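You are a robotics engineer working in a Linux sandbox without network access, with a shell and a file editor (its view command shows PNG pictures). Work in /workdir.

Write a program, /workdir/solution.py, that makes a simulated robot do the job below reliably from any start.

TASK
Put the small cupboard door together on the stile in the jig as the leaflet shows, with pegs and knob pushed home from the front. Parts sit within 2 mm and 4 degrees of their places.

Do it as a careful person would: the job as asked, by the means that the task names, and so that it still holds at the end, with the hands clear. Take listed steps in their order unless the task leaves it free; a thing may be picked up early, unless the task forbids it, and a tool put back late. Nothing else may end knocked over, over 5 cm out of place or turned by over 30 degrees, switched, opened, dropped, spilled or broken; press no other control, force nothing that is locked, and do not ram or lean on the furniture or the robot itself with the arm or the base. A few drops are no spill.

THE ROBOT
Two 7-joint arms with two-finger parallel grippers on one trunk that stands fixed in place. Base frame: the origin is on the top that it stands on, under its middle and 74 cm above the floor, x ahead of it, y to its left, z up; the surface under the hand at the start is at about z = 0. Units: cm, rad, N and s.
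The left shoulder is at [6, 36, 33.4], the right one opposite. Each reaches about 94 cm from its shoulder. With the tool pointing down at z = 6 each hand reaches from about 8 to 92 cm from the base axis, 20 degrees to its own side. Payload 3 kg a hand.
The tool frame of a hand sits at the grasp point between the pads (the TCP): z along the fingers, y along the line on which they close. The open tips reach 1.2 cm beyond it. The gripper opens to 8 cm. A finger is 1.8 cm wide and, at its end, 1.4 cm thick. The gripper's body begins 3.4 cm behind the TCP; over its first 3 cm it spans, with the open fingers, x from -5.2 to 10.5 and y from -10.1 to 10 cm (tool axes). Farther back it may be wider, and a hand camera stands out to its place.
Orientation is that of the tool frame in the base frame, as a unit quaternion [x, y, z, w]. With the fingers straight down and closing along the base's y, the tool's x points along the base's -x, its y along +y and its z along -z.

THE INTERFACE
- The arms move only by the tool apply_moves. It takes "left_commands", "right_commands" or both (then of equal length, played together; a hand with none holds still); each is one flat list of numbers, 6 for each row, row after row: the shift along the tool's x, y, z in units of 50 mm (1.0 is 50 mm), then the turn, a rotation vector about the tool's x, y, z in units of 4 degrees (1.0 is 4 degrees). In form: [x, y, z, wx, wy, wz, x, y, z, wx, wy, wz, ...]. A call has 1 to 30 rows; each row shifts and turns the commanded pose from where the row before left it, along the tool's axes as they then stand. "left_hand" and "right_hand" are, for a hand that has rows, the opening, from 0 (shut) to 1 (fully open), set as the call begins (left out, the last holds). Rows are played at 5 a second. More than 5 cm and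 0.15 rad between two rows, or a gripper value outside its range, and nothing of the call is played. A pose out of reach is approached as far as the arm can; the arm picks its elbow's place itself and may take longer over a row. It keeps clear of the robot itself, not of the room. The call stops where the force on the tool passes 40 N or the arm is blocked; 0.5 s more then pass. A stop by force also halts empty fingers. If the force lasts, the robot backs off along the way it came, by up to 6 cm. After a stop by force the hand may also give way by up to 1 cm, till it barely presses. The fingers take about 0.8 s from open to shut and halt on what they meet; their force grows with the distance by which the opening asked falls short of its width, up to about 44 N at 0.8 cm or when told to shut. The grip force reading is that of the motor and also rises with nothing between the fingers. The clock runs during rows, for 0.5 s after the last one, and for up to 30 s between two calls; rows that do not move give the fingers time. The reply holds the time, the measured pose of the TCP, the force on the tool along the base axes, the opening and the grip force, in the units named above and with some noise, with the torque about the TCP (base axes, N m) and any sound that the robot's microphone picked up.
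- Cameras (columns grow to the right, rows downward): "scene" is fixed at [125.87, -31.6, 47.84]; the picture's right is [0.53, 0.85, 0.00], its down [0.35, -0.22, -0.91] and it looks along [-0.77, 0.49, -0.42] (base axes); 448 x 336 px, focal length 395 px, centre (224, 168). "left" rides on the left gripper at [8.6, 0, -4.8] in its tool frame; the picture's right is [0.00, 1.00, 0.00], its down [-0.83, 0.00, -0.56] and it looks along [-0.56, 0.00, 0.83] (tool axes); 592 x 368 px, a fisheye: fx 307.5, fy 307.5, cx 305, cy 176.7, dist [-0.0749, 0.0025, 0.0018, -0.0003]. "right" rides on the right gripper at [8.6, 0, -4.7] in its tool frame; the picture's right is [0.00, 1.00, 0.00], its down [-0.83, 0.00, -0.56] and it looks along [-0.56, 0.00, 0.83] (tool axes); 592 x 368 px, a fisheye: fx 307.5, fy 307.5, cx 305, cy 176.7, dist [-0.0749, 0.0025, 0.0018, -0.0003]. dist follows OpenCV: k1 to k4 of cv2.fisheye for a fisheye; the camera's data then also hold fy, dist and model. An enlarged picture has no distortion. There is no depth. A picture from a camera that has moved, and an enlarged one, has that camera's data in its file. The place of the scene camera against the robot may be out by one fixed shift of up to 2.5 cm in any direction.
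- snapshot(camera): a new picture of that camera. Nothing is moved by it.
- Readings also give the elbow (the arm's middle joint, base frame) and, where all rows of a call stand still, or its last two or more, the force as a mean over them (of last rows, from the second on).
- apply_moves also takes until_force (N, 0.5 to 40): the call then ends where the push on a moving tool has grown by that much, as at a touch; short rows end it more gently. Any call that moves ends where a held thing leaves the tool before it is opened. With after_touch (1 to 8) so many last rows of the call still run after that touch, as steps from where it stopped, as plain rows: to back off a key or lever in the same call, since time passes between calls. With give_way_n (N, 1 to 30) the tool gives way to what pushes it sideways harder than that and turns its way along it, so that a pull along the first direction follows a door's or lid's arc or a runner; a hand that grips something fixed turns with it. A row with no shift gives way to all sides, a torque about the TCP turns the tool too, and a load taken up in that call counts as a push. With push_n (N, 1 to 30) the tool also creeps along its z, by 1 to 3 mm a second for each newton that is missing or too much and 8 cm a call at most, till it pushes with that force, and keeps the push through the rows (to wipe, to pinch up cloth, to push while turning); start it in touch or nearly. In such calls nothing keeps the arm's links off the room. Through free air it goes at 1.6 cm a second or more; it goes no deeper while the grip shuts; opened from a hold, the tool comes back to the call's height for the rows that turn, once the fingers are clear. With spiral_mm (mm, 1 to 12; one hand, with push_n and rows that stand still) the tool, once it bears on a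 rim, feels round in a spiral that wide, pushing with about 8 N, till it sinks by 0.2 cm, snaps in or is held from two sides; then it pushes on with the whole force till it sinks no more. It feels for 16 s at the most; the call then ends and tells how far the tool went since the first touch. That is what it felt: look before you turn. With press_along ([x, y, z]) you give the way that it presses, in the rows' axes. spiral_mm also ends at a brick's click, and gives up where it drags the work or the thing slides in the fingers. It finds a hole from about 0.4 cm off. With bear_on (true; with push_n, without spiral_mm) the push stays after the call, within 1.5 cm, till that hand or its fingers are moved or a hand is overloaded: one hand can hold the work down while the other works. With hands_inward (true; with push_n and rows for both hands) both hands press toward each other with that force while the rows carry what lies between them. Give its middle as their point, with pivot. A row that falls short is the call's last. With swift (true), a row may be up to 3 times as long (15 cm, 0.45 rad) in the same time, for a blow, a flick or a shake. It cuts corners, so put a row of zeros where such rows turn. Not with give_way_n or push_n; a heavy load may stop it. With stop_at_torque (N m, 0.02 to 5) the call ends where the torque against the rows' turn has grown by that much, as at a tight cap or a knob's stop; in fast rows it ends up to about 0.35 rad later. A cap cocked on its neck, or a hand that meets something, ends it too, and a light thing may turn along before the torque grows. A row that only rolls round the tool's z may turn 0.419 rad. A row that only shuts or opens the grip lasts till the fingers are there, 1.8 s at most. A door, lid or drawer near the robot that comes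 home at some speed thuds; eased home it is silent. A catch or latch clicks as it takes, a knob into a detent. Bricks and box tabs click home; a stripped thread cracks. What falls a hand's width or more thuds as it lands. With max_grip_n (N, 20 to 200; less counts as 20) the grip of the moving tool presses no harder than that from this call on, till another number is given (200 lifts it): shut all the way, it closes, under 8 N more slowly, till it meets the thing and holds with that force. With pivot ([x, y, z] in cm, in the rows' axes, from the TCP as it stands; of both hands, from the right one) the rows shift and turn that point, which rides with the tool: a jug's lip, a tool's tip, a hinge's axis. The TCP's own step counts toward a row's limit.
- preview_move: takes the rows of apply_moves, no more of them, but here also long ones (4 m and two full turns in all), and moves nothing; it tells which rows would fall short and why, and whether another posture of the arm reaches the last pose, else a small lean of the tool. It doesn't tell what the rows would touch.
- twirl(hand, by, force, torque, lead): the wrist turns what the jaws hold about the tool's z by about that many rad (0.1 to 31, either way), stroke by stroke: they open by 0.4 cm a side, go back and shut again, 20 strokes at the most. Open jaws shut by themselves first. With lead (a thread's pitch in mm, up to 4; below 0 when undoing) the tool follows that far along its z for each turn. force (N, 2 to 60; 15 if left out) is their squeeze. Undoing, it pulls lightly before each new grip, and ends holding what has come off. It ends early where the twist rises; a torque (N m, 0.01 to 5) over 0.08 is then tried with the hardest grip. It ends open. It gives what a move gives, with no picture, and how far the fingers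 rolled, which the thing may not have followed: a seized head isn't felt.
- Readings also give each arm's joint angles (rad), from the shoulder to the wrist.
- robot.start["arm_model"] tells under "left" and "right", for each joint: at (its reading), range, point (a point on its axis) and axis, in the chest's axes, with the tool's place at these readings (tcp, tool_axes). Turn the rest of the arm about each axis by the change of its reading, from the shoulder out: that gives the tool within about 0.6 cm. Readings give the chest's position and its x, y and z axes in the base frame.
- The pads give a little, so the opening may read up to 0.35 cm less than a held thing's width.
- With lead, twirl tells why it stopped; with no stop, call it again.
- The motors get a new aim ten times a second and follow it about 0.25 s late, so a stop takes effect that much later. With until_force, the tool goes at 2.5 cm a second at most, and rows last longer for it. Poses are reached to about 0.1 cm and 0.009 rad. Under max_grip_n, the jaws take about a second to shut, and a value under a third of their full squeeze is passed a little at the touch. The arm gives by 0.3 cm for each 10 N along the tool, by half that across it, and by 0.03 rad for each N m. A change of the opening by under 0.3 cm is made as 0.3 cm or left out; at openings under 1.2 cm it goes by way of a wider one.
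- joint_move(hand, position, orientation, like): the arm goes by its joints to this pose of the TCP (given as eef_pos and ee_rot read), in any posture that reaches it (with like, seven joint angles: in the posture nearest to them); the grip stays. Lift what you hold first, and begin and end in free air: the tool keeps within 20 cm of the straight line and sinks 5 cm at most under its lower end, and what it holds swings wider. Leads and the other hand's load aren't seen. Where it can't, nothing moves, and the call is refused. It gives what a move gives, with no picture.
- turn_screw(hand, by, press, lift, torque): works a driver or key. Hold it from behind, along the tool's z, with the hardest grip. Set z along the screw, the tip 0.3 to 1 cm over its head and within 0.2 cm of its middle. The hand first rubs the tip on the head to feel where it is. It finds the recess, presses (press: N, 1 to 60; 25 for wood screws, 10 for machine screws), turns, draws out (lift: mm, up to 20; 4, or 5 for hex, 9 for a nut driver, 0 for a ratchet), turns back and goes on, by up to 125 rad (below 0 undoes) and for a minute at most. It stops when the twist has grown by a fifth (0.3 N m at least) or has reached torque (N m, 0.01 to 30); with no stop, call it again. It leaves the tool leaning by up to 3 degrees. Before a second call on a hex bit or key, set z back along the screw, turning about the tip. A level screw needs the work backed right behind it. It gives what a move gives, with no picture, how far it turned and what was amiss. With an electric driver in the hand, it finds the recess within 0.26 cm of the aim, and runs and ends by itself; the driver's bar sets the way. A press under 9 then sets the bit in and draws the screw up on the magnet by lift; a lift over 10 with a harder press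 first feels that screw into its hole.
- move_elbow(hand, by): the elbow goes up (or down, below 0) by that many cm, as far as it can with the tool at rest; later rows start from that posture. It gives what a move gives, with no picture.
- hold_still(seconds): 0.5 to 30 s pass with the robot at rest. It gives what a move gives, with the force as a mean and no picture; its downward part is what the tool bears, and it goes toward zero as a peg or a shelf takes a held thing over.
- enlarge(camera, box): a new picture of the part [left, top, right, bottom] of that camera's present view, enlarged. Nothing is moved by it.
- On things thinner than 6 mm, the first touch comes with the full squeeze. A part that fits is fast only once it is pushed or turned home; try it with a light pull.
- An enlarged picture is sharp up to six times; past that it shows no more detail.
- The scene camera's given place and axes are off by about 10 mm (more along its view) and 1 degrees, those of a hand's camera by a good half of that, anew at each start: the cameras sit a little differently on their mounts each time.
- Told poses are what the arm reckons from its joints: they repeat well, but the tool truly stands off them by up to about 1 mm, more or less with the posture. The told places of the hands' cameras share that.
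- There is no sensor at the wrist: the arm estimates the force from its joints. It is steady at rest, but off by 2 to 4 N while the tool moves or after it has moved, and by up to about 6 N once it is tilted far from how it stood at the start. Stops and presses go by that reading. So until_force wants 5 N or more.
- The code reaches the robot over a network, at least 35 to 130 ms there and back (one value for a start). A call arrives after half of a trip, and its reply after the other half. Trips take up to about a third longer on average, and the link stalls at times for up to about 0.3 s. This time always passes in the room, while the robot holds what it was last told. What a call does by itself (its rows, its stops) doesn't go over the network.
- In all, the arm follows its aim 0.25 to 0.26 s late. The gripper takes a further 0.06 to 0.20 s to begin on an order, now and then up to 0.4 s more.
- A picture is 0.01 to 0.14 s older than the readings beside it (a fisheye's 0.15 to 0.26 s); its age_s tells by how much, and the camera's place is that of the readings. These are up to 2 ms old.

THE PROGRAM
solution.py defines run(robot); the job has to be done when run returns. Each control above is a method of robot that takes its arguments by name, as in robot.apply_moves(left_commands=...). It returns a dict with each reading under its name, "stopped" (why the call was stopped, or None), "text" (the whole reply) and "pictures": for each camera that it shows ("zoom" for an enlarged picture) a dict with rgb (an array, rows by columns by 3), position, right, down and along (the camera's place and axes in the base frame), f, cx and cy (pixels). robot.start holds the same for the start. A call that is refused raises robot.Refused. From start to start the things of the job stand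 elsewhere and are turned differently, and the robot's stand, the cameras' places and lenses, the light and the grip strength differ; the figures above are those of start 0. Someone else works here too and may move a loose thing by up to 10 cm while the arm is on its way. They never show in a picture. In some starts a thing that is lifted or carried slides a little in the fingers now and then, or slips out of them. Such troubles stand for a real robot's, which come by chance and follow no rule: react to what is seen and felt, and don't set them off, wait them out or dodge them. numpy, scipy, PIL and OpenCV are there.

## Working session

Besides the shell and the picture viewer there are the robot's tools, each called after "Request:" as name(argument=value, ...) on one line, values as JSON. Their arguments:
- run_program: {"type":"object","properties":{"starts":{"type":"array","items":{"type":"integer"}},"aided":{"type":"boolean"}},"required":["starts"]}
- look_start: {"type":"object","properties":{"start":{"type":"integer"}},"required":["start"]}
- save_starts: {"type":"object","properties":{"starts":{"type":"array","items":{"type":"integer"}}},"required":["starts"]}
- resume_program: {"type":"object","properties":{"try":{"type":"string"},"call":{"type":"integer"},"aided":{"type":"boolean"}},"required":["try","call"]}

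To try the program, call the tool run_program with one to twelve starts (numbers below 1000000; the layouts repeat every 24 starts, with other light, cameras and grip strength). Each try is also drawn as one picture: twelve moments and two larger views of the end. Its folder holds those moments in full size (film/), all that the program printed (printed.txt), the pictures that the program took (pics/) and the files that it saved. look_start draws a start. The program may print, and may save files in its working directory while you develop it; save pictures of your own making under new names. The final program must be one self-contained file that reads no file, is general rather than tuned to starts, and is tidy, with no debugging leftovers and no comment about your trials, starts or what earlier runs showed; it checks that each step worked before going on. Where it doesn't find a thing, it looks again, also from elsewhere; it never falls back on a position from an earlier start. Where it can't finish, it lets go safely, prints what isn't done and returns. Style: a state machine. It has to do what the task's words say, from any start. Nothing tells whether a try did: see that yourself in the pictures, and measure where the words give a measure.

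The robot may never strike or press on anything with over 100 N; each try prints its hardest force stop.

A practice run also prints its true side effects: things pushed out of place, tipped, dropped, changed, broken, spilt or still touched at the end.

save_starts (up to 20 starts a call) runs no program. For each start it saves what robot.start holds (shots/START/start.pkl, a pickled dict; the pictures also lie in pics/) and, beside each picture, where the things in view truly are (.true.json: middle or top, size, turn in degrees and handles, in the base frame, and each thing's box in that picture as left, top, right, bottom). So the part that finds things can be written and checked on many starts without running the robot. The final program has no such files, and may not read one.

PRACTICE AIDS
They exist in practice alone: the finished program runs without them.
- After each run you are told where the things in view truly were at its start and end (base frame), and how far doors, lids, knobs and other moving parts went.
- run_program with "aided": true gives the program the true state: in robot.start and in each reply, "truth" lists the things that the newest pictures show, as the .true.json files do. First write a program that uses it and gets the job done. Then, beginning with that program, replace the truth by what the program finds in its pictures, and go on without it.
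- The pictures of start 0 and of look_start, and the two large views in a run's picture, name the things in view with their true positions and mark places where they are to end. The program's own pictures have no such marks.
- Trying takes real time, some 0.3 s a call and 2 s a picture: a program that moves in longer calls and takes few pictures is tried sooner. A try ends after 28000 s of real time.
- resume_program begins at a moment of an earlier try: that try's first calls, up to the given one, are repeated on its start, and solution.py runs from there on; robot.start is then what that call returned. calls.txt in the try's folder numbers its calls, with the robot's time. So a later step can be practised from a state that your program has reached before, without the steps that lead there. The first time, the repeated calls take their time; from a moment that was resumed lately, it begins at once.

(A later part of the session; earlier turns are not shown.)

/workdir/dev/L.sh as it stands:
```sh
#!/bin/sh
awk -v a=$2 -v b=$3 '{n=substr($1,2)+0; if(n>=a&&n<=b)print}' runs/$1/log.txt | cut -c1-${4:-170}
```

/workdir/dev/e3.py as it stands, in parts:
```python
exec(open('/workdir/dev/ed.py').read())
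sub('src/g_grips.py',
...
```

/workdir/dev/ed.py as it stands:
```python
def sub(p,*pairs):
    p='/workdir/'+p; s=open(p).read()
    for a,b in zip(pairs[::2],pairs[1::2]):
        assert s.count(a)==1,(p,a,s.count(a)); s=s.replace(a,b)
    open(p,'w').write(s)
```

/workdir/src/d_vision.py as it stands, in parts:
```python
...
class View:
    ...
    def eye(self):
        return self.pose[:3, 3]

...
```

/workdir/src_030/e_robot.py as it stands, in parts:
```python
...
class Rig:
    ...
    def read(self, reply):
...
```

```bash
cd /workdir && cat src/d_vision.py src/h_door.py
```

```text
# ----------------------------------------------------------------------------
# Pictures and the fitting of shapes to their edges
# ----------------------------------------------------------------------------
class Lens:
    """How a camera truly sits against its told pose, and the board's warmth in it."""

    def __init__(self):
        self.fix, self.blue = np.eye(4), -0.24


class View:
    """One picture as that of a pinhole camera."""

    def __init__(self, picture, lens, robot_boxes=None, hands=()):
        rgb = np.asarray(picture["rgb"])
        self.f, self.centre = float(picture["f"]), np.array([picture["cx"], picture["cy"]]) - 0.5
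        self.valid = np.ones(rgb.shape[:2], bool)
        if picture.get("model") == "fisheye":
            old = np.array([[self.f, 0, self.centre[0]], [0, picture["fy"], self.centre[1]], [0, 0, 1]])
            self.f, self.centre = 0.8 * self.f, np.array([400.0, 260.0])
            new = np.array([[self.f, 0, self.centre[0]], [0, self.f, self.centre[1]], [0, 0, 1]])
            maps = cv2.fisheye.initUndistortRectifyMap(old, np.array(picture["dist"], float), np.eye(3),
                                                       new, (800, 520), cv2.CV_32FC1)
            self.valid = cv2.remap(np.ones(rgb.shape[:2], np.float32), *maps, cv2.INTER_LINEAR) > 0.99
            rgb = cv2.remap(rgb, *maps, cv2.INTER_LINEAR)
        self.rgb, self.lens = rgb, lens
        self.robot_boxes = Boxes() if robot_boxes is None else robot_boxes
        axes = np.column_stack([picture["right"], picture["down"], picture["along"]])
        self.told = pose(Rotation.from_matrix(axes).as_matrix(), picture["position"])
        self.sway, self.base, self.home = np.eye(4), None, None
        self.hands = {hand: hand.place for hand in hands}
        soft = cv2.GaussianBlur(rgb.astype(np.float32), (0, 0), 0.7)
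        logs = np.log(soft + 12)
        self.warmth = logs[..., 0] - logs[..., 2]
        self.redness = logs[..., 0] - logs[..., 1]
        self.light = soft.mean(axis=2)
        self.layers = np.dstack([np.sqrt(self.light + 8) / 7, self.warmth, self.redness])

    @property
    def pose(self):
        m = self.told @ self.lens.fix @ self.sway
        return m if self.base is None else self.base.pose @ inv(self.home) @ m

    def ride(self, base, home):
        """From now on keep to the body as it was seen at its home pose."""
        self.base, self.home = base, home
        return self

    @property
    def eye(self):
        return self.pose[:3, 3]

    def project(self, points):
        """Pixels of the points, and which of them are in the picture."""
        p = carry(inv(self.pose), points)
        pixels = self.centre + self.f * p[..., :2] / np.maximum(p[..., 2:], 0.5)
        rows, columns = self.valid.shape
        inside = ((p[..., 2] > 0.5) & (pixels[..., 0] > 1) & (pixels[..., 1] > 1)
                  & (pixels[..., 0] < columns - 2) & (pixels[..., 1] < rows - 2))
        return pixels, inside & self.pick(self.valid, pixels)

    @staticmethod
    def pick(image, pixels):
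        column = np.clip(pixels[..., 0] + 0.5, 0, image.shape[1] - 1).astype(int)
        row = np.clip(pixels[..., 1] + 0.5, 0, image.shape[0] - 1).astype(int)
        return image[row, column]

    def covered(self, boxes):
        """The pixels that the boxes cover."""
        mask = np.zeros(self.valid.shape, np.uint8)
        for m, half in zip(inv(self.pose) @ boxes.poses, boxes.halves):
            p = carry(m, CORNERS * half)
            ahead, behind = p[p[:, 2] > 1], p[p[:, 2] <= 1]
            if len(ahead):
                cuts = [a + (b - a) * (a[2] - 1) / (a[2] - b[2]) for a in ahead for b in behind]
                p = np.vstack([ahead] + cuts)
                pixels = np.clip(self.centre + self.f * p[:, :2] / p[:, 2:], -3e4, 3e4)
                cv2.fillConvexPoly(mask, cv2.convexHull(pixels.round().astype(np.int32)), 1)
        return mask > 0

    def blue(self, board, around):
        """The warmth of the board's blue in this picture."""
        points = carry(board.pose, grid(np.arange(-33, 34, 1.5), np.arange(-15, 16, 1.5), [DECK + 0.05]))
        pixels, seen = self.project(points)
        seen[seen] = ~(boxes_of(around) + self.robot_boxes).hide(self.eye, points[seen])
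        if seen.sum() > 30:
            self.lens.blue = float(np.percentile(self.pick(self.warmth, pixels[seen]), 45))
        return self.lens.blue

    def outline(self, body, screens, count=400, by_colour=False):
        """Points on the body's visible edges (in its frame) and the edges' normals in the picture.

        by_colour takes only the outline against the ground, with the normals toward the warmer side.
        """
        edges = body.shape.edges
        sight = unit(carry(inv(body.pose), self.eye) - edges[:, :2].mean(axis=1))
        one, two = (sight * edges[:, 2]).sum(axis=1), (sight * edges[:, 3]).sum(axis=1)
        thin = np.minimum(np.abs(one), np.abs(two)) < 0.06
        rim = one * two < 0
        keep = np.where(body.shape.smooth, rim, (np.maximum(one, two) > 0.06) & (rim | ~thin))
        if by_colour:
            keep &= edges[:, 4].any(axis=1) & (rim | (one == two))
        edges = edges[keep]
        ends = carry(inv(self.pose) @ body.pose, edges[:, :2])
        lengths = norm(edges[:, 1] - edges[:, 0], axis=1)
        seen = norm(np.cross(ends[:, 1] - ends[:, 0], unit(ends.mean(axis=1))), axis=1)
        marks = np.concatenate([[0], np.cumsum(seen)])
        if marks[-1] < 1e-6:
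            return np.zeros((0, 3)), np.zeros((0, 2))
        step = max(marks[-1] / (4 * count), 3 * norm(ends, axis=2).min() / self.f)
        places = np.arange(step / 2, marks[-1], step)
        which = np.searchsorted(marks, places) - 1
        share = (places - marks[which]) / seen[which]
        way = edges[which, 1] - edges[which, 0]
        points = edges[which, 0] + share[:, None] * way
        world = carry(body.pose, points)
        pixels, good = self.project(world)
        ahead, _ = self.project(carry(body.pose, points + 0.02 * way / lengths[which, None]))
        good[good] = ~(screens.grown(-0.03) + self.robot_boxes).hide(self.eye, world[good])
        chosen = np.nonzero(good)[0]
        if len(chosen) > count:
            chosen = chosen[np.linspace(0, len(chosen) - 1, count).astype(int)]
        normals = unit(ahead - pixels)[:, ::-1] * [1, -1]
        if by_colour:
            aside, _ = self.project(carry(body.pose, points + 0.02 * edges[which, 4]))
            normals *= np.sign(((aside - pixels) * normals).sum(axis=1))[:, None]
        return points[chosen], normals[chosen]

    def edges_near(self, pixels, normals, reach, by_colour=False):
        """Offsets and strengths of the clearest edges that cross each normal."""
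        stride = max(1.0, reach / 14)
        offsets = np.arange(-math.ceil(reach / stride) - 2, math.ceil(reach / stride) + 3) * stride
        layers = self.layers if stride < 1.5 else cv2.GaussianBlur(self.layers, (0, 0), 0.5 * stride)
        tangents = normals[:, ::-1] * [-1, 1]
        strips = []
        for aside in (-2 * stride, 0, 2 * stride):
            grid = (pixels + aside * tangents)[:, None] + offsets[:, None] * normals[:, None]
            strip = cv2.remap(layers, grid.astype(np.float32), None, cv2.INTER_LINEAR,
                              borderMode=cv2.BORDER_REPLICATE)
            strips.append(strip[:, 2:] - strip[:, :-2])
        if by_colour:
            slope = 0.6 * np.min([strip[..., 1] for strip in strips], axis=0)
        else:
            slope = norm(sum(strips), axis=2) / 3 - 0.5 * norm(strips[0] - strips[2], axis=2)
        before, here, after = slope[:, :-2], slope[:, 1:-1], slope[:, 2:]
        peaks = np.where((here >= before) & (here > after), here, 0)
        best = np.argsort(-peaks, axis=1)[:, :4]
        before, here, after, strength = (np.take_along_axis(a, best, 1) for a in (before, here, after, peaks))
        fine = 0.5 * (after - before) / np.maximum(2 * here - before - after, 1e-6)
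        return offsets[2:-2][best] + stride * np.clip(fine, -0.5, 0.5), strength


FAINT = 0.035


def relived(views):
    """Each view in turn, with the hands put back to where they were when it was taken."""
    for view in views:
        now = {hand: hand.place for hand in view.hands}
        for hand in now:
            hand.place = view.hands[hand]
        try:
            yield view
        finally:
            for hand in now:
                hand.place = now[hand]


def fit(views, slack, around=(), rough=(), reach=(0.3, 0.15, 0.08), count=300):
    """Move bodies, lenses and views till the bodies' edges meet those in the views.

    slack maps each of them to how far it may go: six numbers in its own frame, a pair of a frame
    and such numbers, or None for a body that only goes along with its base. rough and reach list
    how far, in cm, each round looks: first for steps in colour, then for any edge.
    Returns for each body the share of its visible edge points that lie on an edge, and their number.
    """
    bodies = [thing for thing in slack if isinstance(thing, Body)]
    things = [thing for thing in slack if slack[thing] is not None]
    fields = [{Lens: "fix", View: "sway"}.get(type(thing), "place") for thing in things]
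    column = {thing: 6 * k for k, thing in enumerate(things)}
    state, origin, pivot, widths = np.zeros(6 * len(things)), {}, {}, []
    for thing, field in zip(things, fields):
        given = slack[thing]
        pivot[thing] = inv(thing.pose) @ given[0] if len(given) == 2 else np.eye(4)
        origin[thing] = thing.place if field == "place" else np.eye(4)
        widths.append(np.maximum(given[1] if len(given) == 2 else given, 1e-5))
        if field != "place":
            state[column[thing]:column[thing] + 6] = untwist(getattr(thing, field))
    stiffness = 1 / np.concatenate(widths + [np.zeros(0)]) ** 2

    def sightings(view, span, by_colour):
        """For each body, points on its edges, their normals, and the edges in the view that may be theirs."""
        screens = boxes_of(bodies + [b for b in around if b not in slack])
        for body in (b for b in bodies if b is not view.stale):
            points, normals = view.outline(body, screens, count, by_colour)
            if len(points) >= 4:
                world = carry(body.pose, points)
                pixels, _ = view.project(world)
                width = max(3.0, span * view.f / np.median(norm(world - view.eye, axis=1)))
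                offsets, strength = view.edges_near(pixels, normals, width, by_colour)
                yield body, points, normals, (pixels * normals).sum(axis=1)[:, None] + offsets, strength, width

    tally = {}
    for span, by_colour in [(r, True) for r in rough] + [(r, False) for r in reach]:
        groups = {view: list(sightings(view, span, by_colour)) for view in relived(views)}
        for share in (0.7, 0.5, 0.3, 0.2) if things else (0.2,):
            square, pull = np.diag(stiffness), -stiffness * state
            tally = {body: np.zeros(2) for body in bodies}
            for view, (body, points, normals, aims, strength, width) in ((v, g) for v in relived(views) for g in groups[v]):
                p = carry(inv(view.pose) @ body.pose, points)
                pixels = view.centre + view.f * p[:, :2] / p[:, 2:]
                misses = aims - (pixels * normals).sum(axis=1)[:, None]
                scale = max(0.9, share * width)
                belief = np.clip(strength / 0.12, 0, 1) * (strength > FAINT) / (1 + (misses / scale) ** 2) ** 2
                miss = np.take_along_axis(misses, belief.argmax(axis=1)[:, None], 1)[:, 0]
                weight = belief.max(axis=1) / max(1.0, 0.5 * scale) ** 2 * min(1.0, 120 / len(points))
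                near = max(1.3, 0.03 * view.f / np.median(p[:, 2]))
                tally[body] += ((np.abs(misses) < near) & (strength > FAINT)).any(axis=1).sum(), len(points)
                grad = np.column_stack([normals, -(normals * p[:, :2]).sum(axis=1) / p[:, 2]]) * view.f / p[:, 2:]
                blocks = [(column[c], -np.hstack([grad, np.cross(p, grad)])) for c in (view.lens, view) if c in column]
                for mover, sign in [(b, 1) for b in body.lineage()] + [(view.base, -1)]:
                    if mover in column:
                        into = inv(mover.pose @ pivot[mover]) @ view.pose
                        turned = grad @ into[:3, :3].T
                        blocks.append((column[mover], sign * np.hstack([turned, np.cross(carry(into, p), turned)])))
                for i, a in blocks:
                    pull[i:i + 6] += a.T @ (weight * miss)
                    for j, b in blocks:
                        square[i:i + 6, j:j + 6] += a.T @ (weight[:, None] * b)
            state += np.linalg.solve(square, pull)
            for thing, field in zip(things, fields):
                step = twist(state[column[thing]:column[thing] + 6])
                setattr(thing, field, origin[thing] @ pivot[thing] @ step @ inv(pivot[thing]))
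    return {body: (float(hits / max(total, 1)), int(total)) for body, (hits, total) in tally.items()}


def overall(shares):
    """The share of all edge points of a fit that lie on an edge."""
    return sum(share * count for share, count in shares) / max(1, sum(count for _, count in shares))


# ----------------------------------------------------------------------------
# The door: its places in the leaflet's order, and the sorting of the rails
# ----------------------------------------------------------------------------
HALF_TURNS = [np.eye(4)] + [turn(axis, math.pi) for axis in (X, Y, Z)]
ROLLS = [turn(Y, a * DEG) for a in range(-90, 91, 15)]


def rolled(m, up):
    """The pose turned about its y till its z is nearest to up."""
    return frame(m[:3, 1], up, m[:3, 3]) @ frame(Y, Z, (0, 0, 0))


# For each kind of part: its way in, how far it goes in, how far its leading end is ahead of its origin,
# the half size of a picture of that end, and a step aside from which its own hand's camera sees its place.
Fitting = collections.namedtuple("Fitting", "inward depth lead window aside")
FITTINGS = {"rail": Fitting(-Z, 2.4, 6.9, (4.5, 2, 3.5), (0, 0, 1)),
            "panel": Fitting(-Z, 11.95, 5.05, (6.5, 2, 4), (0, -2, 0)),
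            "stile": Fitting(-Z, 2.4, 1.6, (13, 2, 4), (0, -5, 0)),
            "peg": Fitting(Y, SHANK, SHANK, (2.5, 3, 2.5), (0, -1, 2.5)),
            "knob": Fitting(Y, SHANK, SHANK, (2.5, 3.5, 2.5), (0, -1, 3))}


class Slot:
    """The place of one part in the hinge stile's frame.

    The part may sit there in any of the turns, and goes into the parts in the host slots.
    """

    def __init__(self, name, kind, hinge, place, turns, hosts=()):
        self.name, self.kind, self.hinge, self.place, self.turns, self.hosts = name, kind, hinge, place, turns, hosts
        self.inward, self.depth, self.lead, self.window, self.aside = FITTINGS[kind]
        self.is_pin = turns is ROLLS
        self.corners = np.outer({"stile": JOINTS[::2], "panel": both(3.5)}.get(kind, [0]), X)
        self.viewing = 26 if kind == "stile" else 13 if self.is_pin else 18
        self.pinched = self.is_pin and bool(hosts)     # nothing backs the door up there
        self.pushes = ([(7, 0.1)] if self.pinched else [(10, 0.4), (20, 0.4)] if self.is_pin
                       else [(20, -0.8), (30, -1.2)])     # after entering: a force, and how much is to be left
        self.part, self.plan, self.done, self.presses = None, None, False, 0

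    @property
    def way(self):
        return self.hinge.pose[:3, :3] @ self.inward

    @property
    def mouth(self):
        """Where the part's leading end begins to go in."""
        return self.pose[:3, 3] + (self.lead - self.depth) * self.way

    @property
    def pose(self):
        """The place, shifted and swung to suit the hosts as they now stand at its mouth."""
        hosts, mouth = [h for h in self.hosts if h.part], self.place[:3, 3] + (self.lead - self.depth) * self.inward
        if not hosts:
            return self.hinge.pose @ self.place
        spots = [mouth if self.is_pin else np.append(h.place[0, 3], mouth[1:]) for h in hosts]
        offs = np.array([carry(h.part.place @ inv(h.nearest(h.part.place)), s) - s for h, s in zip(hosts, spots)])
        along = np.array(spots)[:, 0] - mouth[0]
        swing = along @ offs[:, 1] / (along @ along + 10)
        offs[:, 1] -= swing * along
        middle = (offs.min(axis=0) + offs.max(axis=0)) / 2
        return self.hinge.pose @ shift(*mouth + middle) @ turn(Z, swing) @ shift(*-mouth) @ self.place

    def nearest(self, m, place=None):
        """The place in the one of its turns that is nearest to m."""
        place = self.place if place is None else place
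        if self.is_pin:
            return rolled(place, m[:3, 2])
        return min((place @ t for t in self.turns), key=lambda p: apart(p, m)[1])


def door_steps(hinge):
    middle = Slot("middle rail", "rail", hinge, shift(0, 0, 6.1), HALF_TURNS)
    ends = [Slot("end rail", "rail", hinge, shift(x, 0, 6.1) @ turn(Z, math.pi * (x > 0)), HALF_TURNS[:2])
            for x in JOINTS[::2]]
    panels = [Slot("panel", "panel", hinge, shift(x / 2, 0, 6.1), HALF_TURNS, (middle, end))
              for x, end in zip(JOINTS[::2], ends)]
    stile = Slot("knob stile", "stile", hinge, shift(0, 0, 12.2) @ turn(X, math.pi), HALF_TURNS[:1], [middle] + ends)
    pegs = [Slot("peg", "peg", hinge, shift(x, -1, z), ROLLS, hosts)
            for z, hosts in ((HOLE, ()), (12.2 - HOLE, (stile,))) for x in JOINTS[::2]]
    knob = Slot("knob", "knob", hinge, shift(0, -1, 12.2 - HOLE), ROLLS, (stile,))
    return [[middle], ends, panels, [stile], pegs, [knob]]


GROOVE_SPOTS = grid(np.linspace(-0.85, 0.85, 18), np.linspace(-3.8, 3.8, 20))


def side_points(rail, side):
    """Points across and along one of the rail's narrow sides: (across, along, 3)."""
    return carry(rail.pose, np.insert(GROOVE_SPOTS, 0, 1.65 * side, axis=1)).reshape(18, 20, 3)


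def side_in_sight(rail, side, eye, screens):
    """Along the side, where the eye sees the whole of its breadth, and how squarely."""
    points = side_points(rail, side)
    seen = ~screens.hide(eye, points.reshape(-1, 3)).reshape(18, 20).any(axis=0)
    sight = inv(rail.pose)[:3, :3] @ unit(eye - points.mean(axis=(0, 1)))
    return seen, side * sight[0]


def groove_evidence(view, rail, side, screens):
    """How much the view speaks for (up to 1) or against (down to -1) a groove: steps up and down across the side."""
    seen, square = side_in_sight(rail, side, view.eye, screens + view.robot_boxes)
    pixels, inside = view.project(side_points(rail, side))
    seen &= inside.all(axis=0)
    if seen.sum() < 6 or square < 0.35 or norm(pixels[0, 10] - pixels[-1, 10]) < 22:
        return 0.0
    profiles = np.log(view.pick(view.light, pixels[2:-2, seen]) + 8)
    steps = np.median(profiles[2:] - profiles[:-2], axis=1)
    step = max(min(steps.max(), -steps.min()), 0.01)
    log("groove", side, round(float(step), 2), round(square, 2), seen.sum())  # DBG
    return float(np.clip(math.log(step / 0.11) / 0.6, -1, 1))


def sort_rails(rails):
    """The likeliest middle rail with the grooved side of each of the others, and the lead of that reading."""
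    readings = []
    for middle in rails:
        ends = [r for r in rails if r is not middle]
        for sides in itertools.product((0, 1), repeat=len(ends)):
            readings.append((middle.grooves.sum() + sum(r.grooves[s] for r, s in zip(ends, sides)),
                             middle, dict(zip(ends, sides))))
    readings.sort(key=lambda reading: -reading[0])
    return readings[0][1], readings[0][2], readings[0][0] - readings[1][0]
```

```bash
cd /workdir && python3 - <<'EOF'
exec(open('dev/ed.py').read())
sub('src/d_vision.py', """        self.sway, self.base, self.home = np.eye(4), None, None
""", """        self.sway, self.base, self.home = np.eye(4), None, None
        self.stale = None     # a held body that has slid since
""")
EOF
dev/build.sh; cat src/g_grips.py
```

```text
2798 solution.py


# ----------------------------------------------------------------------------
# Ways to hold each kind of part, and the choice among them
# ----------------------------------------------------------------------------
TIP = 1.2      # how far the fingertips reach beyond the tool's origin


class Grips:
    """Tool poses in a part's frame that close on one width, each with a cost.

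    Grips that are not sure, being shallow or skewed, only serve to lay a part elsewhere or to hand it over.
    """

    def __init__(self, shape, width, rows, sure=True):
        held = np.array([row[0] @ flip for row in rows for flip in (np.eye(4), turn(Z, math.pi))])
        costs = np.repeat([row[1] for row in rows], 2)
        keep = HAND.gaps(held, shape.boxes) > 0.25
        self.width, self.sure, self.tools, self.costs = width, sure, held[keep], costs[keep]


def pinch(closing, angle, at):
    """The tool at a point, closing along one axis and turned about it from pointing down."""
    return shift(*at) @ turn(closing, angle) @ frame(-Z, closing, (0, 0, 0))


def rail_grips():
    wide, flat, skewed, tenon = [], [], [], []
    for angle in np.arange(0, 360, 15) * DEG:
        side = np.sign(round(math.sin(angle), 3))
        for z, back in itertools.product((-3.8, -2, 0, 2, 3.8), (0, 0.45, 0.7) if side else (0,)):
            cost = 0.5 * back + 0.03 * z * z
            wide.append((pinch(X, angle, (0, -side * back, z)), cost))
            flat.append((pinch(Y, angle, (side * 1.4 * back, 0, z)), cost))
    for side, roll in itertools.product((-1, 1), np.array([-24, -16, -11, -6, 0, 6, 11, 16, 24]) * DEG):
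        for rows, closing, up, top, half, spots, bites in (
                (skewed, X, Y, 1.0, 1.6, (-3.8, -2, 0, 2, 3.8), (0.5, 0.75, 1.1)),
                (skewed, Y, X, 1.6, 1.0, (-3.8, -2, 0, 2, 3.8), (0.6, 1.1)),
                (tenon, X, Y, 0.4, 1.0, (-6.0, 6.0), (0.5, 0.75))):
            for z, bite in itertools.product(spots, bites):
                height = top - bite + TIP * math.cos(roll) - half * math.sin(abs(roll))
                taken = turn(Z, roll) @ frame(-side * up, closing, (0, 0, 0))
                rows.append((moved(taken, side * height * up + z * Z), 0.03 * z * z + 4 * abs(roll) + 2 / bite, 2 * half))
    return [Grips(RAIL, 3.2, wide), Grips(RAIL, 2.0, flat)] + [
        Grips(RAIL, width, [row[:2] for row in skewed + tenon if row[2] == width], sure=False) for width in (2.0, 3.2)]


def overhand(closing, up, spots, tilts, beyond):
    """Grips on either face across up, whose foremost corner reaches so far beyond the part's middle."""
    rows = []
    for side, spot, tilt in grid((-1, 1), spots, np.array(tilts) * DEG):
        height = TIP * math.cos(tilt) + 0.9 * abs(math.sin(tilt)) - beyond
        taken = turn(closing, tilt) @ frame(-side * up, closing, (0, 0, 0))
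        rows.append((moved(taken, side * height * up + spot * np.cross(closing, up)), 2 + abs(tilt) + 0.2 * abs(spot)))
    return rows


def panel_grips():
    def rows(turns, heights):
        return [(turn(Y, a * DEG) @ pinch(Y, angle, (x, 0, z)), abs(angle) + 0.4 * abs(x) + z - heights[0])
                for a, x, z, angle in grid(turns, (-1, 0, 1), heights, np.arange(-30, 31, 10) * DEG)]

    return [Grips(PANEL, 1.3, rows((0, 180), (3, 3.6))), Grips(PANEL, 1.3, rows((90, 270), (2, 2.6)), sure=False),
            Grips(PANEL, 7.9, overhand(X, Y, (-3.5, -2, 2, 3.5), (-30, -15, 0, 15, 30), 0.4), sure=False)]


def stile_grips():
    spots, tilts = (-12, -9, -6, 6, 9, 12), range(-60, 61, 20)
    return [Grips(KNOB_STILE, 2.0, [(pinch(Y, math.pi + a, (x, 0, -0.4)), abs(a) + 0.2 * abs(x))
                                    for x, a in grid((-3, 0, 3), np.arange(-30, 31, 15) * DEG)]),
            Grips(KNOB_STILE, 2.0, overhand(Y, Z, spots, tilts, 0.6), sure=False),
            Grips(KNOB_STILE, 3.2, overhand(Z, Y, spots, tilts, 0.65), sure=False)]


def edgewise(tilt):
    """The tool leaning toward +y, with the fingers' foremost edge along x through the origin."""
    return pinch(X, tilt, (0, -0.9 * math.cos(tilt) - TIP * math.sin(tilt), TIP * math.cos(tilt) - 0.9 * math.sin(tilt)))


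def pin_grips(shape, width, middle):
    """The fingers' foremost edge stays behind the shoulder, a little beyond the axis."""
    costed = [(turn(Y, roll) @ shift(0, middle, -max(0.15, 0.45 - 1.4 * tilt)) @ edgewise(tilt), 0.0)
              for roll, tilt in grid(range(0, 360, 15), (0, 10, 20, 30, 35, 40, 50, 60)) * DEG]
    head = shape.edges[:, 0, 1].min()
    across = [(pinch(X, 0, (0, head + 0.7 + y, TIP - 0.22)), 1 + abs(y)) for y in (-0.75, 0, 0.7)]
    endwise = [(shift(y=SHANK) @ turn(X, droop) @ pinch(Y, 0, (x, (head - SHANK) / 2, TIP - 0.33 + 0.8 * droop)), 2 + abs(x))
               for x, droop in grid((-0.5, 0, 0.5), (0, 0.23))]
    return [Grips(shape, width, costed), Grips(shape, width, across, sure=False),
            Grips(shape, SHANK - head, endwise, sure=False)]


class Part(Body):
    """A loose part of the door."""

    KINDS = {"stile": (KNOB_STILE, stile_grips()), "panel": (PANEL, panel_grips()), "rail": (RAIL, rail_grips()),
             "knob": (KNOB, pin_grips(KNOB, 2.2, -0.5)), "peg": (PEG, pin_grips(PEG, 1.3, 0.0))}

    def __init__(self, kind, place, base=None):
        shape, self.grips = self.KINDS[kind]
        super().__init__(kind, shape, place, base)
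        self.slot, self.rest = None, place     # its slot in the door, and where on the board it was last at rest
        self.grooves = np.zeros(2)            # evidence of a groove on a rail's -x and +x side
        self.moves = 0                        # how often it has been laid elsewhere
        self.failures = []                    # the arms and tool poses with which it could not be taken

    @property
    def is_pin(self):
        return self.kind in ("peg", "knob")

    @property
    def bottom(self):
        """The height of its lowest corner."""
        boxes = self.boxes
        return (boxes.poses[:, 2, 3] - (np.abs(boxes.poses[:, 2, :3]) * boxes.halves).sum(axis=1)).min()

    def mistrust(self, arm, tools):
        """A cost for grips that are like those that failed."""
        return sum((used is arm) * (0.4 + 1.5 * (norm(tools[:, :3, :3] - tool[:3, :3], axis=(1, 2)) < 0.3))
                   for used, tool in self.failures)


BACK = 7.0     # how far behind a grip the hand starts and ends
LIFT = 6.0     # how far a part is lifted
Hold = collections.namedtuple("Hold", "cost width gap tool sure")
Plan = collections.namedtuple("Plan", "cost arm hold target q_pick q_place")


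def room_along(shell, tools, obstacles, *paths):
    """The least clearance of the shell at the poses and on straight paths from them."""
    room = shell.gaps(tools, obstacles)
    for path, share in itertools.product(paths, (0.2, 0.5, 1.0)):
        live = room > -0.4
        poses = tools[live].copy()
        poses[:, :3, 3] += share * np.broadcast_to(path, (len(tools), 3))[live]
        room[live] = np.minimum(room[live], shell.gaps(poses, obstacles))
    return room


def postures_along(rig, arm, tools, paths, obstacles):
    """For each tool pose, the posture at the end of its first path and how awkward it is (inf if out of reach)."""
    q, cost = rig.reachable(arm, tools, Boxes(), obstacles, 0.0, 6)
    cost += 0.05 * norm(q - arm.q, axis=1)
    for path in paths[::-1]:
        goals = tools.copy()
        goals[:, :3, 3] += path
        outer, ok = arm.chain.solve(goals, q, 12)
        ok &= (arm.chain.room(outer) > 0.12) & (outer[:, 3] > 0.55)
        cost[~(ok & (rig.clearance(arm, outer, Boxes(), obstacles) > 0))] = np.inf
    return outer, cost


def straddling(width):
    """Tool poses, against the grip, by which the fingers get round a part that is nearly as wide as they open.

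    One finger comes down beside the part and nudges it along, while the other swings down behind it.
    """
    tip = shift(0, -4, TIP)
    steps = ((-0.5, -0.2), (0.2, -0.2), (0.7, 0)) if width > 7.5 else ((0, 0),)
    return [shift(y=along) @ tip @ turn(X, lean) @ inv(tip) for along, lean in steps]


def holds_for(rig, part, sure):
    """The ways to take the part where it lies; none if another part lies on it."""
    holds, obstacles = [], rig.all_but(part)
    others = boxes_of([b for b in rig.bodies if isinstance(b, Part) and b is not part])
    if room_along(part.shape.boxes, moved(part.pose, 0.5 * Z)[None], others, LIFT * Z)[0] < -0.3:
        return holds
    for grips in part.grips:
        left = np.full(len(grips.costs), grips.sure or not sure)
        for spare, extra in ((2.2, 0), (1.4, 0.3), (0.8, 0.8)):
            gap = min(8.0, grips.width + spare)
            picks = part.pose @ grips.tools[left]
            shell = sum(((HAND.grown(0.25) + fingers(gap)).at(m) for m in straddling(grips.width)[::2]), Boxes())
            room = room_along(shell, picks, obstacles, -BACK * picks[:, :3, 2], LIFT * Z)
            room[fingers(grips.width + spare).gaps(grips.tools[left], part.shape.boxes) < 0.15] = 0
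            for k, free in zip(np.nonzero(left)[0], room):
                if free > 0.12:
                    cost = grips.costs[k] + extra + 1.5 * max(0.4 - free, 0)
                    holds.append(Hold(cost, grips.width, gap, grips.tools[k], grips.sure))
                    left[k] = False
    return holds


def choose(rig, part, targets, arrival, liking=None, sure=True):
    """The best plan that takes the part to one of the target poses, the last stretch being arrival; or None.

    liking gives a further cost from the tool poses and the targets.
    """
    obstacles, held = rig.all_but(part), part.base in rig.arms
    holds = [part.base.hold._replace(tool=inv(part.place))] if held else holds_for(rig, part, sure)
    if not holds or not len(targets):
        return None
    h, t = grid(range(len(holds)), range(len(targets))).astype(int).T
    targets = np.asarray(targets)
    picks = (part.pose @ np.array([hold.tool for hold in holds]))[h]
    places = targets[t] @ np.array([hold.tool for hold in holds])[h]
    widths, costs = np.array([(hold.width, hold.cost) for hold in holds])[h].T
    costs += liking(places, targets[t]) if liking else 0
    for width in set(widths):
        live = (widths == width) & (places[:, 2, 2] < 0.3) & np.isfinite(costs)
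        room = room_along(HAND.grown(0.25) + fingers(width + 0.9), places[live], obstacles,
                          -BACK * places[live, :3, 2], -arrival)
        costs[live] += np.where(room > 0.05, 1.5 * np.maximum(0.4 - room, 0), np.inf)
    order = [k for k in np.argsort(costs) if np.isfinite(costs[k]) and places[k, 2, 2] < 0.3]
    best = None
    for first in range(0, min(len(order), 600), 50):
        batch = order[first:first + 50]
        if best and costs[batch[0]] + 0.8 > best.cost:
            break
        for arm in [part.base] if held else rig.arms:
            q_pick, one = np.tile(arm.q, (len(batch), 1)), 0
            if not held:
                q_pick, one = postures_along(rig, arm, picks[batch], [-BACK * picks[batch, :3, 2], LIFT * Z], obstacles)
                one += part.mistrust(arm, inv(part.pose) @ picks[batch])
            q_place, two = postures_along(rig, arm, places[batch], [-arrival, -BACK * places[batch, :3, 2]], obstacles)
            total = costs[batch] + one + two + 0.1 * norm(q_pick - q_place, axis=1)
            k = total.argmin()
            if total[k] < (best.cost if best else np.inf):
                best = Plan(total[k], arm, holds[h[batch[k]]], targets[t[batch[k]]], q_pick[k], q_place[k])
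    return best


MEETING = (52, 0, 40)


def relay_room(part, given):
    """For each of the part's sure grips, how far it keeps from a hand that holds the part at the given pose."""
    grips, hand = part.grips[0], HAND + fingers(8.0) + fingers(4.0)
    hand = sum((hand.at(given @ shift(z=-share * BACK)) for share in (0, 0.5, 1)), Boxes())
    return room_along(HAND + fingers(grips.width + 2.2), grips.tools, hand, -BACK * grips.tools[:, :3, 2])


def choose_lift(rig, part):
    """A plan, with no target, to lift the part anyhow so that the other hand can take it over; or None."""
    def liking(tools, targets):
        room = np.array([relay_room(part, given).max() for given in inv(targets) @ tools])
        return np.where(room > 0.8, -0.5 * np.minimum(room, 3), np.inf)

    plan = choose(rig, part, [moved(part.pose, LIFT * Z)], -Z, liking, sure=False)
    return plan and plan._replace(target=None)


def choose_relay(rig, giver):
    """A plan for the other hand to take the held part over in the air, with a sure grip; or None.

    Its target is where the part is held out, and q_place the posture that holds it there.
    """
    part, taker = giver.load, rig.other(giver)
    grips, given, obstacles = part.grips[0], inv(part.place), rig.all_but(part)
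    room = relay_room(part, given)
    costs, plans = grips.costs - 0.7 * np.minimum(room, 3.5), []
    poses = shift(*MEETING) @ twist(np.pad(Rotation.random(1500, 2).as_rotvec(), ((0, 0), (3, 0))))
    for k in [k for k in np.argsort(costs) if room[k] > 0.8][:6]:
        gives, takes = poses @ given, poses @ grips.tools[k]
        ease = np.minimum(*(tools[:, :3, 2] @ unit([0.4, -np.sign(arm.chain.points[0, 1]), -0.6])
                            for arm, tools in ((giver, gives), (taker, takes))))
        best = np.argsort(-ease)[:40]
        q_give, one = postures_along(rig, giver, gives[best], [-BACK * gives[best, :3, 2]], obstacles)
        q_give, _ = giver.chain.solve(gives[best], q_give)
        q_take, two = postures_along(rig, taker, takes[best], [-BACK * takes[best, :3, 2]], obstacles)
        for n in np.argsort(one + two)[:8]:
            if (np.isfinite(one[n] + two[n]) and rig.clearance(giver, q_give[n], rig.shell(giver), obstacles)[0] > 2
                    and rig.clearance(taker, q_take[n], HAND, giver.limbs(q_give[n]))[0] > 2):
                hold = Hold(0, grips.width, grips.width + 2.2, grips.tools[k], True)
                plans.append(Plan(costs[k] + one[n] + two[n], taker, hold, poses[best[n]], q_take[n], q_give[n]))
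    return min(plans, key=lambda plan: plan.cost, default=None)


def free_spots(rig, board, rail):
    """Poses of a rail lying flat on the board with room for a leaning hand, the roomiest and nearest first."""
    obstacles = rig.all_but(rail)
    obstacles = obstacles.only(obstacles.poses[:, 2, 3] + obstacles.halves[:, 2] > DECK + 0.5)
    places = grid(np.arange(-33, 22, 1.5), np.arange(-14, 15, 2), np.arange(0, 180, 15) * DEG)
    spots = board.pose @ on_table(places) @ shift(z=DECK + 1) @ turn(X, 90 * DEG)
    spots = spots[(RAIL.boxes.gaps(spots, obstacles) > 1.2) & (norm(spots[:, :3, 3] - rail.middle, axis=1) > 3)]
    ends = np.stack([carry(inv(board.pose), (spots @ shift(z=z))[:, :3, 3]) for z in (-3, 3)])
    spots = spots[(np.abs(ends[..., :2]) < [34, 15.5]).all(axis=(0, 2))]
    room = np.zeros(len(spots))
    for grip in (pinch(X, -60 * DEG, (0, 0.7, 0)), pinch(X, -120 * DEG, (0, 0.7, 0)) @ turn(Z, math.pi)):
        room += np.clip((HAND + fingers(5.4)).gaps(spots @ grip, obstacles), -0.2, 1.0)
    order = np.argsort(0.02 * norm(spots[:, :3, 3] - rail.middle, axis=1) - room)
    chosen = []
    for spot in spots[order[room[order] > 0.3]]:
        if len(chosen) < 8 and all(norm(spot[:3, 3] - c[:3, 3]) > 5 or abs(spot[:3, 2] @ c[:3, 2]) < 0.8 for c in chosen):
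            chosen.append(spot)
    return chosen


Slide = collections.namedtuple("Slide", "cost arm tool target q")
PRESS_GAP = 3.6


def choose_slide(rig, board, part):
    """A plan to press on a lying part with both fingertips and slide it to where it can be taken; or None."""
    obstacles, start, boxes = rig.all_but(part), part.pose, part.shape.boxes
    halves = (np.abs(boxes.poses[:, :3, 3]) + boxes.halves).max(axis=0)
    level, length = np.abs(start[2, :3]).argmax(), halves.argmax()
    if abs(start[2, level]) < 0.98 or level == length or part.bottom > DECK + 0.6:
        return None
    half, up, lengthwise = halves[level], np.sign(start[2, level]) * np.eye(3)[level], np.eye(3)[length]
    walls = obstacles.only(obstacles.poses[:, 2, 3] + obstacles.halves[:, 2] > start[2, 3] - half + 0.5)
    moves = grid(np.arange(-30, 31, 2), np.arange(-8, 9), np.arange(-60, 61, 15) * DEG)
    moves = moves[norm(moves * [1, 1, 5], axis=1) > 1.9]
    moves[:, :2] = moves[:, :2] @ board.pose[:2, :2].T

    def along(moves, share):
        return shift(*part.middle) @ on_table(share * moves) @ shift(*-part.middle) @ start

    def borne(poses):
        spots = [(poses @ shift(*s * lengthwise))[:, :3, 3] for s in (-2.5, 2.5)]
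        ground = [35, 17] if start[2, 3] - half > DECK / 2 else [50, 34]
        return np.minimum(ground - np.abs(carry(inv(board.pose), spots)[..., :2]), 1.5).min(axis=(0, 2))

    shares = np.linspace(1, 0.1, 10)
    free, firm = boxes.gaps(start[None], walls)[0], borne(start[None])[0]
    for share in shares:
        poses = along(moves, share)
        moves = moves[(boxes.gaps(poses, walls) > min(0.6, free - 0.1 + 0.7 * share))
                      & (borne(poses) > min(1.0, firm - 0.1))]
    across = np.cross(up, lengthwise)
    grips = [frame(-up, side * across, (1.45 - half) * up + spot * halves[length] * lengthwise)
             for side in (-1, 1) for spot in (-0.5, 0, 0.5)]
    hand = HAND + fingers(2 * halves @ np.abs(across) + 2.2)
    room = np.sum([np.clip(hand.gaps(along(moves, 1) @ grip, walls), 0, 0.6) for grip in grips], axis=0)
    costs = 0.1 * norm(moves[:, :2], axis=1) + 2 * np.abs(moves[:, 2]) - room
    order = [k for k in np.argsort(costs) if room[k] > 1.1][:80]
    moves, costs, plans = moves[order], costs[order], []
    for side, lean, arm in itertools.product((-1, 1), (0, -0.25, 0.25, -0.5, 0.5), rig.arms):
        tool = frame(-up, side * lengthwise, half * up) @ turn(Y, lean) @ shift(-0.9 * np.sign(lean), 0, -TIP)
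        shell = HAND + fingers(PRESS_GAP)
        if not len(moves) or room_along(shell, (start @ tool)[None], obstacles, -BACK * (start @ tool)[:3, 2])[0] < 0.5:
            continue
        q, cost = postures_along(rig, arm, (start @ tool)[None], [-BACK * (start @ tool)[:3, 2]], obstacles)
        total, now = costs + cost[0] + 2 * abs(lean), np.repeat(q, len(moves), axis=0)
        for share in shares[::-1]:
            live = np.isfinite(total)
            if live.any():
                now[live], ok = arm.chain.solve(along(moves[live], share) @ tool, now[live], 10)
                ok &= (arm.chain.room(now[live]) > 0.12) & (rig.clearance(arm, now[live], shell, obstacles) > 0.5)
                total[live] += np.where(ok, 0, np.inf)
        k = total.argmin()
        if np.isfinite(total[k]):
            plans.append(Slide(total[k], arm, tool, along(moves[k:k + 1], 1)[0], q[0]))
    return min(plans, key=lambda plan: plan.cost, default=None)
```

```bash
cd /workdir && cat src/c_models.py; dev/L.sh 031_start3 440 520 | cut -c1-220
```

```text
# ----------------------------------------------------------------------------
# The things of the job. Board frame: x along the stiles, y from the door's
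# front to its back, z up from the table.
# ----------------------------------------------------------------------------
DECK = 1.4                                   # top of the board
HINGE_AT = shift(0, 5, 6)                    # the hinge stile in the board frame
JOINTS = (-10.0, 0.0, 10.0)                  # mortises along a stile
SOCKETS = [(-25.0, y) for y in (-10.0, -1.0, 8.0)]
SOCKET_TOP = 4.0
PANEL_RACKS = [(25.0, 4.0), (25.0, 11.5)]
PEG_CRADLES = [(x, -11.5) for x in (18.5, 23.0, 27.5, 32.0)]
KNOB_CRADLE = (25.0, -4.5)
CRADLE_TOP = 3.2
SHANK = 1.9                                  # length of a peg's or the knob's shank
GROOVE = 0.32                                # half the width of a groove
HOLE = 0.3                                   # from a stile's middle to its holes
RACKS = {"stile": [shift(0, -11, 3) @ turn(X, math.pi)], "panel": [shift(x, y, 6.45) for x, y in PANEL_RACKS],
         "peg": [shift(x, y, CRADLE_TOP) for x, y in PEG_CRADLES], "knob": [shift(*KNOB_CRADLE, CRADLE_TOP)]}
LEAFLET_SLOPE = shift(0, 0, 0.15) @ turn(X, 60.5 * DEG)


def stile_shape(holes, foot=-1.6):
    """Mortises and groove toward +z."""
    s = Shape()
    s.block(both(13), both(1), (foot, 1.6), tone=1)
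    s.boxes = (Boxes.span(both(13), both(1), (foot, 1.0)) + Boxes.span(both(13), (-1, -0.42), (foot, 1.6))
               + Boxes.span(both(13), (0.42, 1), (foot, 1.6)))
    side = [(-11.04, 0.42), (-8.96, 0.42), (-8.96, GROOVE), (-1.04, GROOVE), (-1.04, 0.42)]
    side += [(-x, y) for x, y in side[::-1]]
    s.mark([(x, y, 1.6) for x, y in side] + [(x, -y, 1.6) for x, y in side[::-1]], Z)
    for face in (-1, 1):
        for x in (-11.04, -8.96, -1.04, 1.04, 8.96, 11.04):
            s.edge((x, face * GROOVE, 1.6), (x, face * GROOVE, 1.0), -face * Y, -face * Y)
        for x in holes:
            s.hole((x, face, HOLE), face * Y, 0.33 if x else 0.38)
    return s


def rail_shape(grooves=()):
    """Length along z, width along x, with grooves on the named sides."""
    s = Shape()
    s.block(both(1.6), both(1), both(4.5), tone=1)
    for end in (-1, 1):
        s.boxes += Boxes.span(both(1), both(0.4), (4.4 * end, 6.8 * end))
        s.loft([oblong(both(1), both(0.4), 4.5 * end), oblong(both(1), both(0.4), 6.75 * end),
                oblong(both(0.85), both(0.25), 6.9 * end)], ends=(False, True), tone=1)
        for face in (-1, 1):
            s.hole((0, 0.4 * face, (6.1 - HOLE) * end), face * Y, 0.335)
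    for side, y in itertools.product(grooves, both(GROOVE)):
        s.edge((1.6 * side, y, -4.5), (1.6 * side, y, 4.5), side * X, side * X)
        for end in (-1, 1):
            s.edge((1.6 * side, y, 4.5 * end), (side, y, 4.5 * end), end * Z, end * Z)
    return s


def panel_shape():
    """Height along z, width along x, a raised field on both faces."""
    s = Shape()
    s.block(both(3.92), both(0.25), both(5.05), tone=1)
    s.boxes += Boxes.span(both(2.25), both(0.65), both(3.4)) + Boxes.span(both(2.65), both(0.45), both(3.8))
    return s


def pin_shape(head, radius):
    """The shank along +y from the shoulder at the origin."""
    s = Shape()
    s.turned(head + [(0, radius), (SHANK - 0.15, radius), (SHANK, radius - 0.15)])
    return s


def board_shape():
    s = Shape()
    s.boxes += Boxes.span(both(35), both(17), (0, DECK))
    for a, b in zip(oblong(both(35), both(17), DECK), np.roll(oblong(both(35), both(17), DECK), -1, axis=0)):
        s.edge(a, b, Z, Z, warm=np.cross(b - a, Z))
    s.block(both(14), (2.8, 7.2), (DECK, 5.2), skip=-Z)
    s.block(both(14), (6.03, 7.2), (5.2, 7.2), skip=-Z)
    for x, y in SOCKETS:
        s.block(both(2.4, x), both(1.6, y), (DECK, SOCKET_TOP), skip=-Z)
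        s.mark(oblong(both(1.05, x), both(0.44, y), SOCKET_TOP), Z)
    for (x, y), side in itertools.product(PANEL_RACKS, (-1, 1)):
        s.block((x + 3.03 * side, x + 4.83 * side), both(1.1, y), (DECK, 3.9), skip=-Z, solid=False)
        for inner, across in ((4.0, both(1.1, y)), (3.03, (y - 1.1, y - 0.3)), (3.03, (y + 0.3, y + 1.1))):
            s.boxes += Boxes.span((x + inner * side, x + 4.83 * side), across, (DECK, 3.9))
    for (x, y), side in itertools.product(PEG_CRADLES + [KNOB_CRADLE], (-1, 1)):
        s.block((x + 0.33 * side, x + 0.8 * side), (y + 0.4, y + 1.7), (DECK, CRADLE_TOP), skip=-Z)
    for x, y in PEG_CRADLES:
        s.boxes += Boxes.span(both(0.25, x), (y - 0.9, y - 0.3), (DECK, 2.55))
    s.boxes += Boxes.span(both(0.25, KNOB_CRADLE[0]), both(0.3, KNOB_CRADLE[1] - 1.65), (DECK, 2.1))
    return s


def leaflet_shape():
    """The sheet rises from its front edge, at the origin, toward +y."""
    s = Shape()
    s.mark(oblong(both(21), (0, 29.7), 0), Z)
    s.boxes += Boxes.span(both(21), (0, 30.3), (-0.5, 0))
    s.place(LEAFLET_SLOPE)
    for y in (3, 7, 11, 15):
        s.boxes += Boxes.span(both(21), (y, 19.3), (0, 1.7 * y))
    return s


BOARD, LEAFLET = board_shape(), leaflet_shape()
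HINGE_STILE, KNOB_STILE = stile_shape(JOINTS[::2], foot=-0.8), stile_shape(JOINTS)
RAIL, END_RAIL, MIDDLE_RAIL, PANEL = rail_shape(), rail_shape([1]), rail_shape([-1, 1]), panel_shape()
PEG = pin_shape([(-1.2, 0.45), (-0.95, 0.65), (0, 0.65)], 0.3)
KNOB = pin_shape([(-2.4, 0.58), (-2.0, 1.1), (-1.3, 1.1), (-0.7, 0.55), (-0.15, 0.8), (0, 0.8)], 0.35)

# The hand in its tool frame: body, flange, wrist knob, counter box, camera and its stalk.
HAND = (Boxes.span(both(2.1), (-10.2, 10.2), (-11, -3.4)) + Boxes.span(both(3.1), both(6), (-11.5, -7))
        + Boxes.span(both(4.2), both(4.2), (-17, -11.3)) + Boxes.span((-5.2, -2), both(1.8), (-8.5, -4.5))
        + Boxes.span((0, 9), both(2.4), (-16, -11.5)).at(turn(Z, 225 * DEG))
        + Boxes.span(both(1.6), both(1.6), both(1.4)).at(shift(9.6, 0, -7) @ turn(Y, -34 * DEG))
        + Boxes.span((2, 9), both(0.6), (-10, -7)))
CAMERA_MOUNT = frame(np.array([-0.562, 0, 0.827]), np.array([-0.827, 0, -0.562]), (8.6, 0, -4.75))


def fingers(gap):
    boxes = Boxes()
    for side in (-1, 1):
        boxes += Boxes.span(both(0.9), (side * gap / 2, side * (gap / 2 + 1.4)), (-1.0, 1.2))
        boxes += Boxes.span(both(1.0), (side * (gap / 2 + 0.6), side * (gap / 2 + 2.0)), (-1.9, -0.9))
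        boxes += Boxes.span(both(1.1), (side * (gap / 2 + 1.1), side * (gap / 2 + 2.65)), (-3.5, -1.9))
    return boxes
[443 t749] track 0.85 0.85 [-0.009  0.013  0.   ]
[449 t758]   align 0.77 0.52>0.60 [-0.215  0.095 -0.   ] 
[449 t758] out knob stile 0.048 0.71 0.69 0.22 0.22 0.25 0.2 0.22 0.25
[450 t758] track 0.84 0.85 [-0.017  0.015  0.001]
[450 t758] ===== peg left 1.9 True x [ 0.    -0.768 -0.64 ] z [ 0.001  0.64  -0.768] at [-10.009   2.238   6.518]
[455 t767]   align 0.78 0.44>0.71 [-0.148  0.021  0.072] 
[455 t767] seek peg 0.92 [ 0.059 -0.035 -0.012  0.067  0.07  -0.047]
[458 t773] shut 1.2 1.3 [-1.2  0.4  2.2] 22.8
[464 t784] helper 3.1 [-12.529  -0.106  14.902]
[467 t784]   align 0.91 0.88>0.88 [-0.162 -0.029  0.086] helper 0.86>0.86 [-0.105 -0.04  -0.077]
[467 t784] seek peg 0.91 [ 0.062  0.084 -0.128  0.001 -0.017  0.004]
[467 t784] measure peg 0.83 door 0.9 hand [ 0.035  0.094 -0.113  0.003 -0.013  0.007] 0
[471 t787]   align 0.91 0.74>0.88 [-0.102  0.041  0.172] helper 0.87>0.87 [-0.152 -0.047 -0.082]
[471 t787] seek peg 0.77 0.94 [-0.193 -0.031  0.028  0.024  0.049  0.017]
[471 t787] measure peg 0.89 door 0.91 hand [-0.191  0.105 -0.082  0.036  0.049  0.032] 0
[473 t791] pushed 10 left 1.702 [-1.439  0.829  1.789] [0.02  0.    0.011]
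[473 t791] !!! trouble in INSERT the peg does not go in
[473 t791] --- RECOVER
[478 t799] track 0.87 0.85 [-0.012  0.058  0.001]
[478 t799] !!! trouble in CHOOSE no place to lay the peg down
[478 t799] --- RECOVER
[481 t804] track 0.86 0.85 [-0.015 -0.008 -0.001]
[481 t804] !!! trouble in CHOOSE no place to lay the peg down
[481 t804] --- RECOVER
[483 t805] track 0.86 0.85 [-0.014 -0.005 -0.   ]
[483 t805] !!! trouble in CHOOSE no place to lay the peg down
[483 t805] --- RECOVER
[485 t807] track 0.86 0.85 [-0.015 -0.005 -0.   ]
[485 t807] !!! trouble in CHOOSE no place to lay the peg down
[485 t807] --- RECOVER
[487 t809] track 0.87 0.85 [-0.015 -0.006 -0.001]
[487 t809] !!! trouble in CHOOSE no place to lay the peg down
[487 t809] --- RECOVER
[489 t811] track 0.86 0.85 [-0.016 -0.005 -0.001]
[489 t811] !!! trouble in CHOOSE no place to lay the peg down
[489 t811] --- RECOVER
[491 t812] track 0.86 0.85 [-0.015 -0.006 -0.   ]
[491 t812] !!! trouble in CHOOSE no place to lay the peg down
[491 t812] --- GIVE_UP
[494 t820] --- FINISH
```

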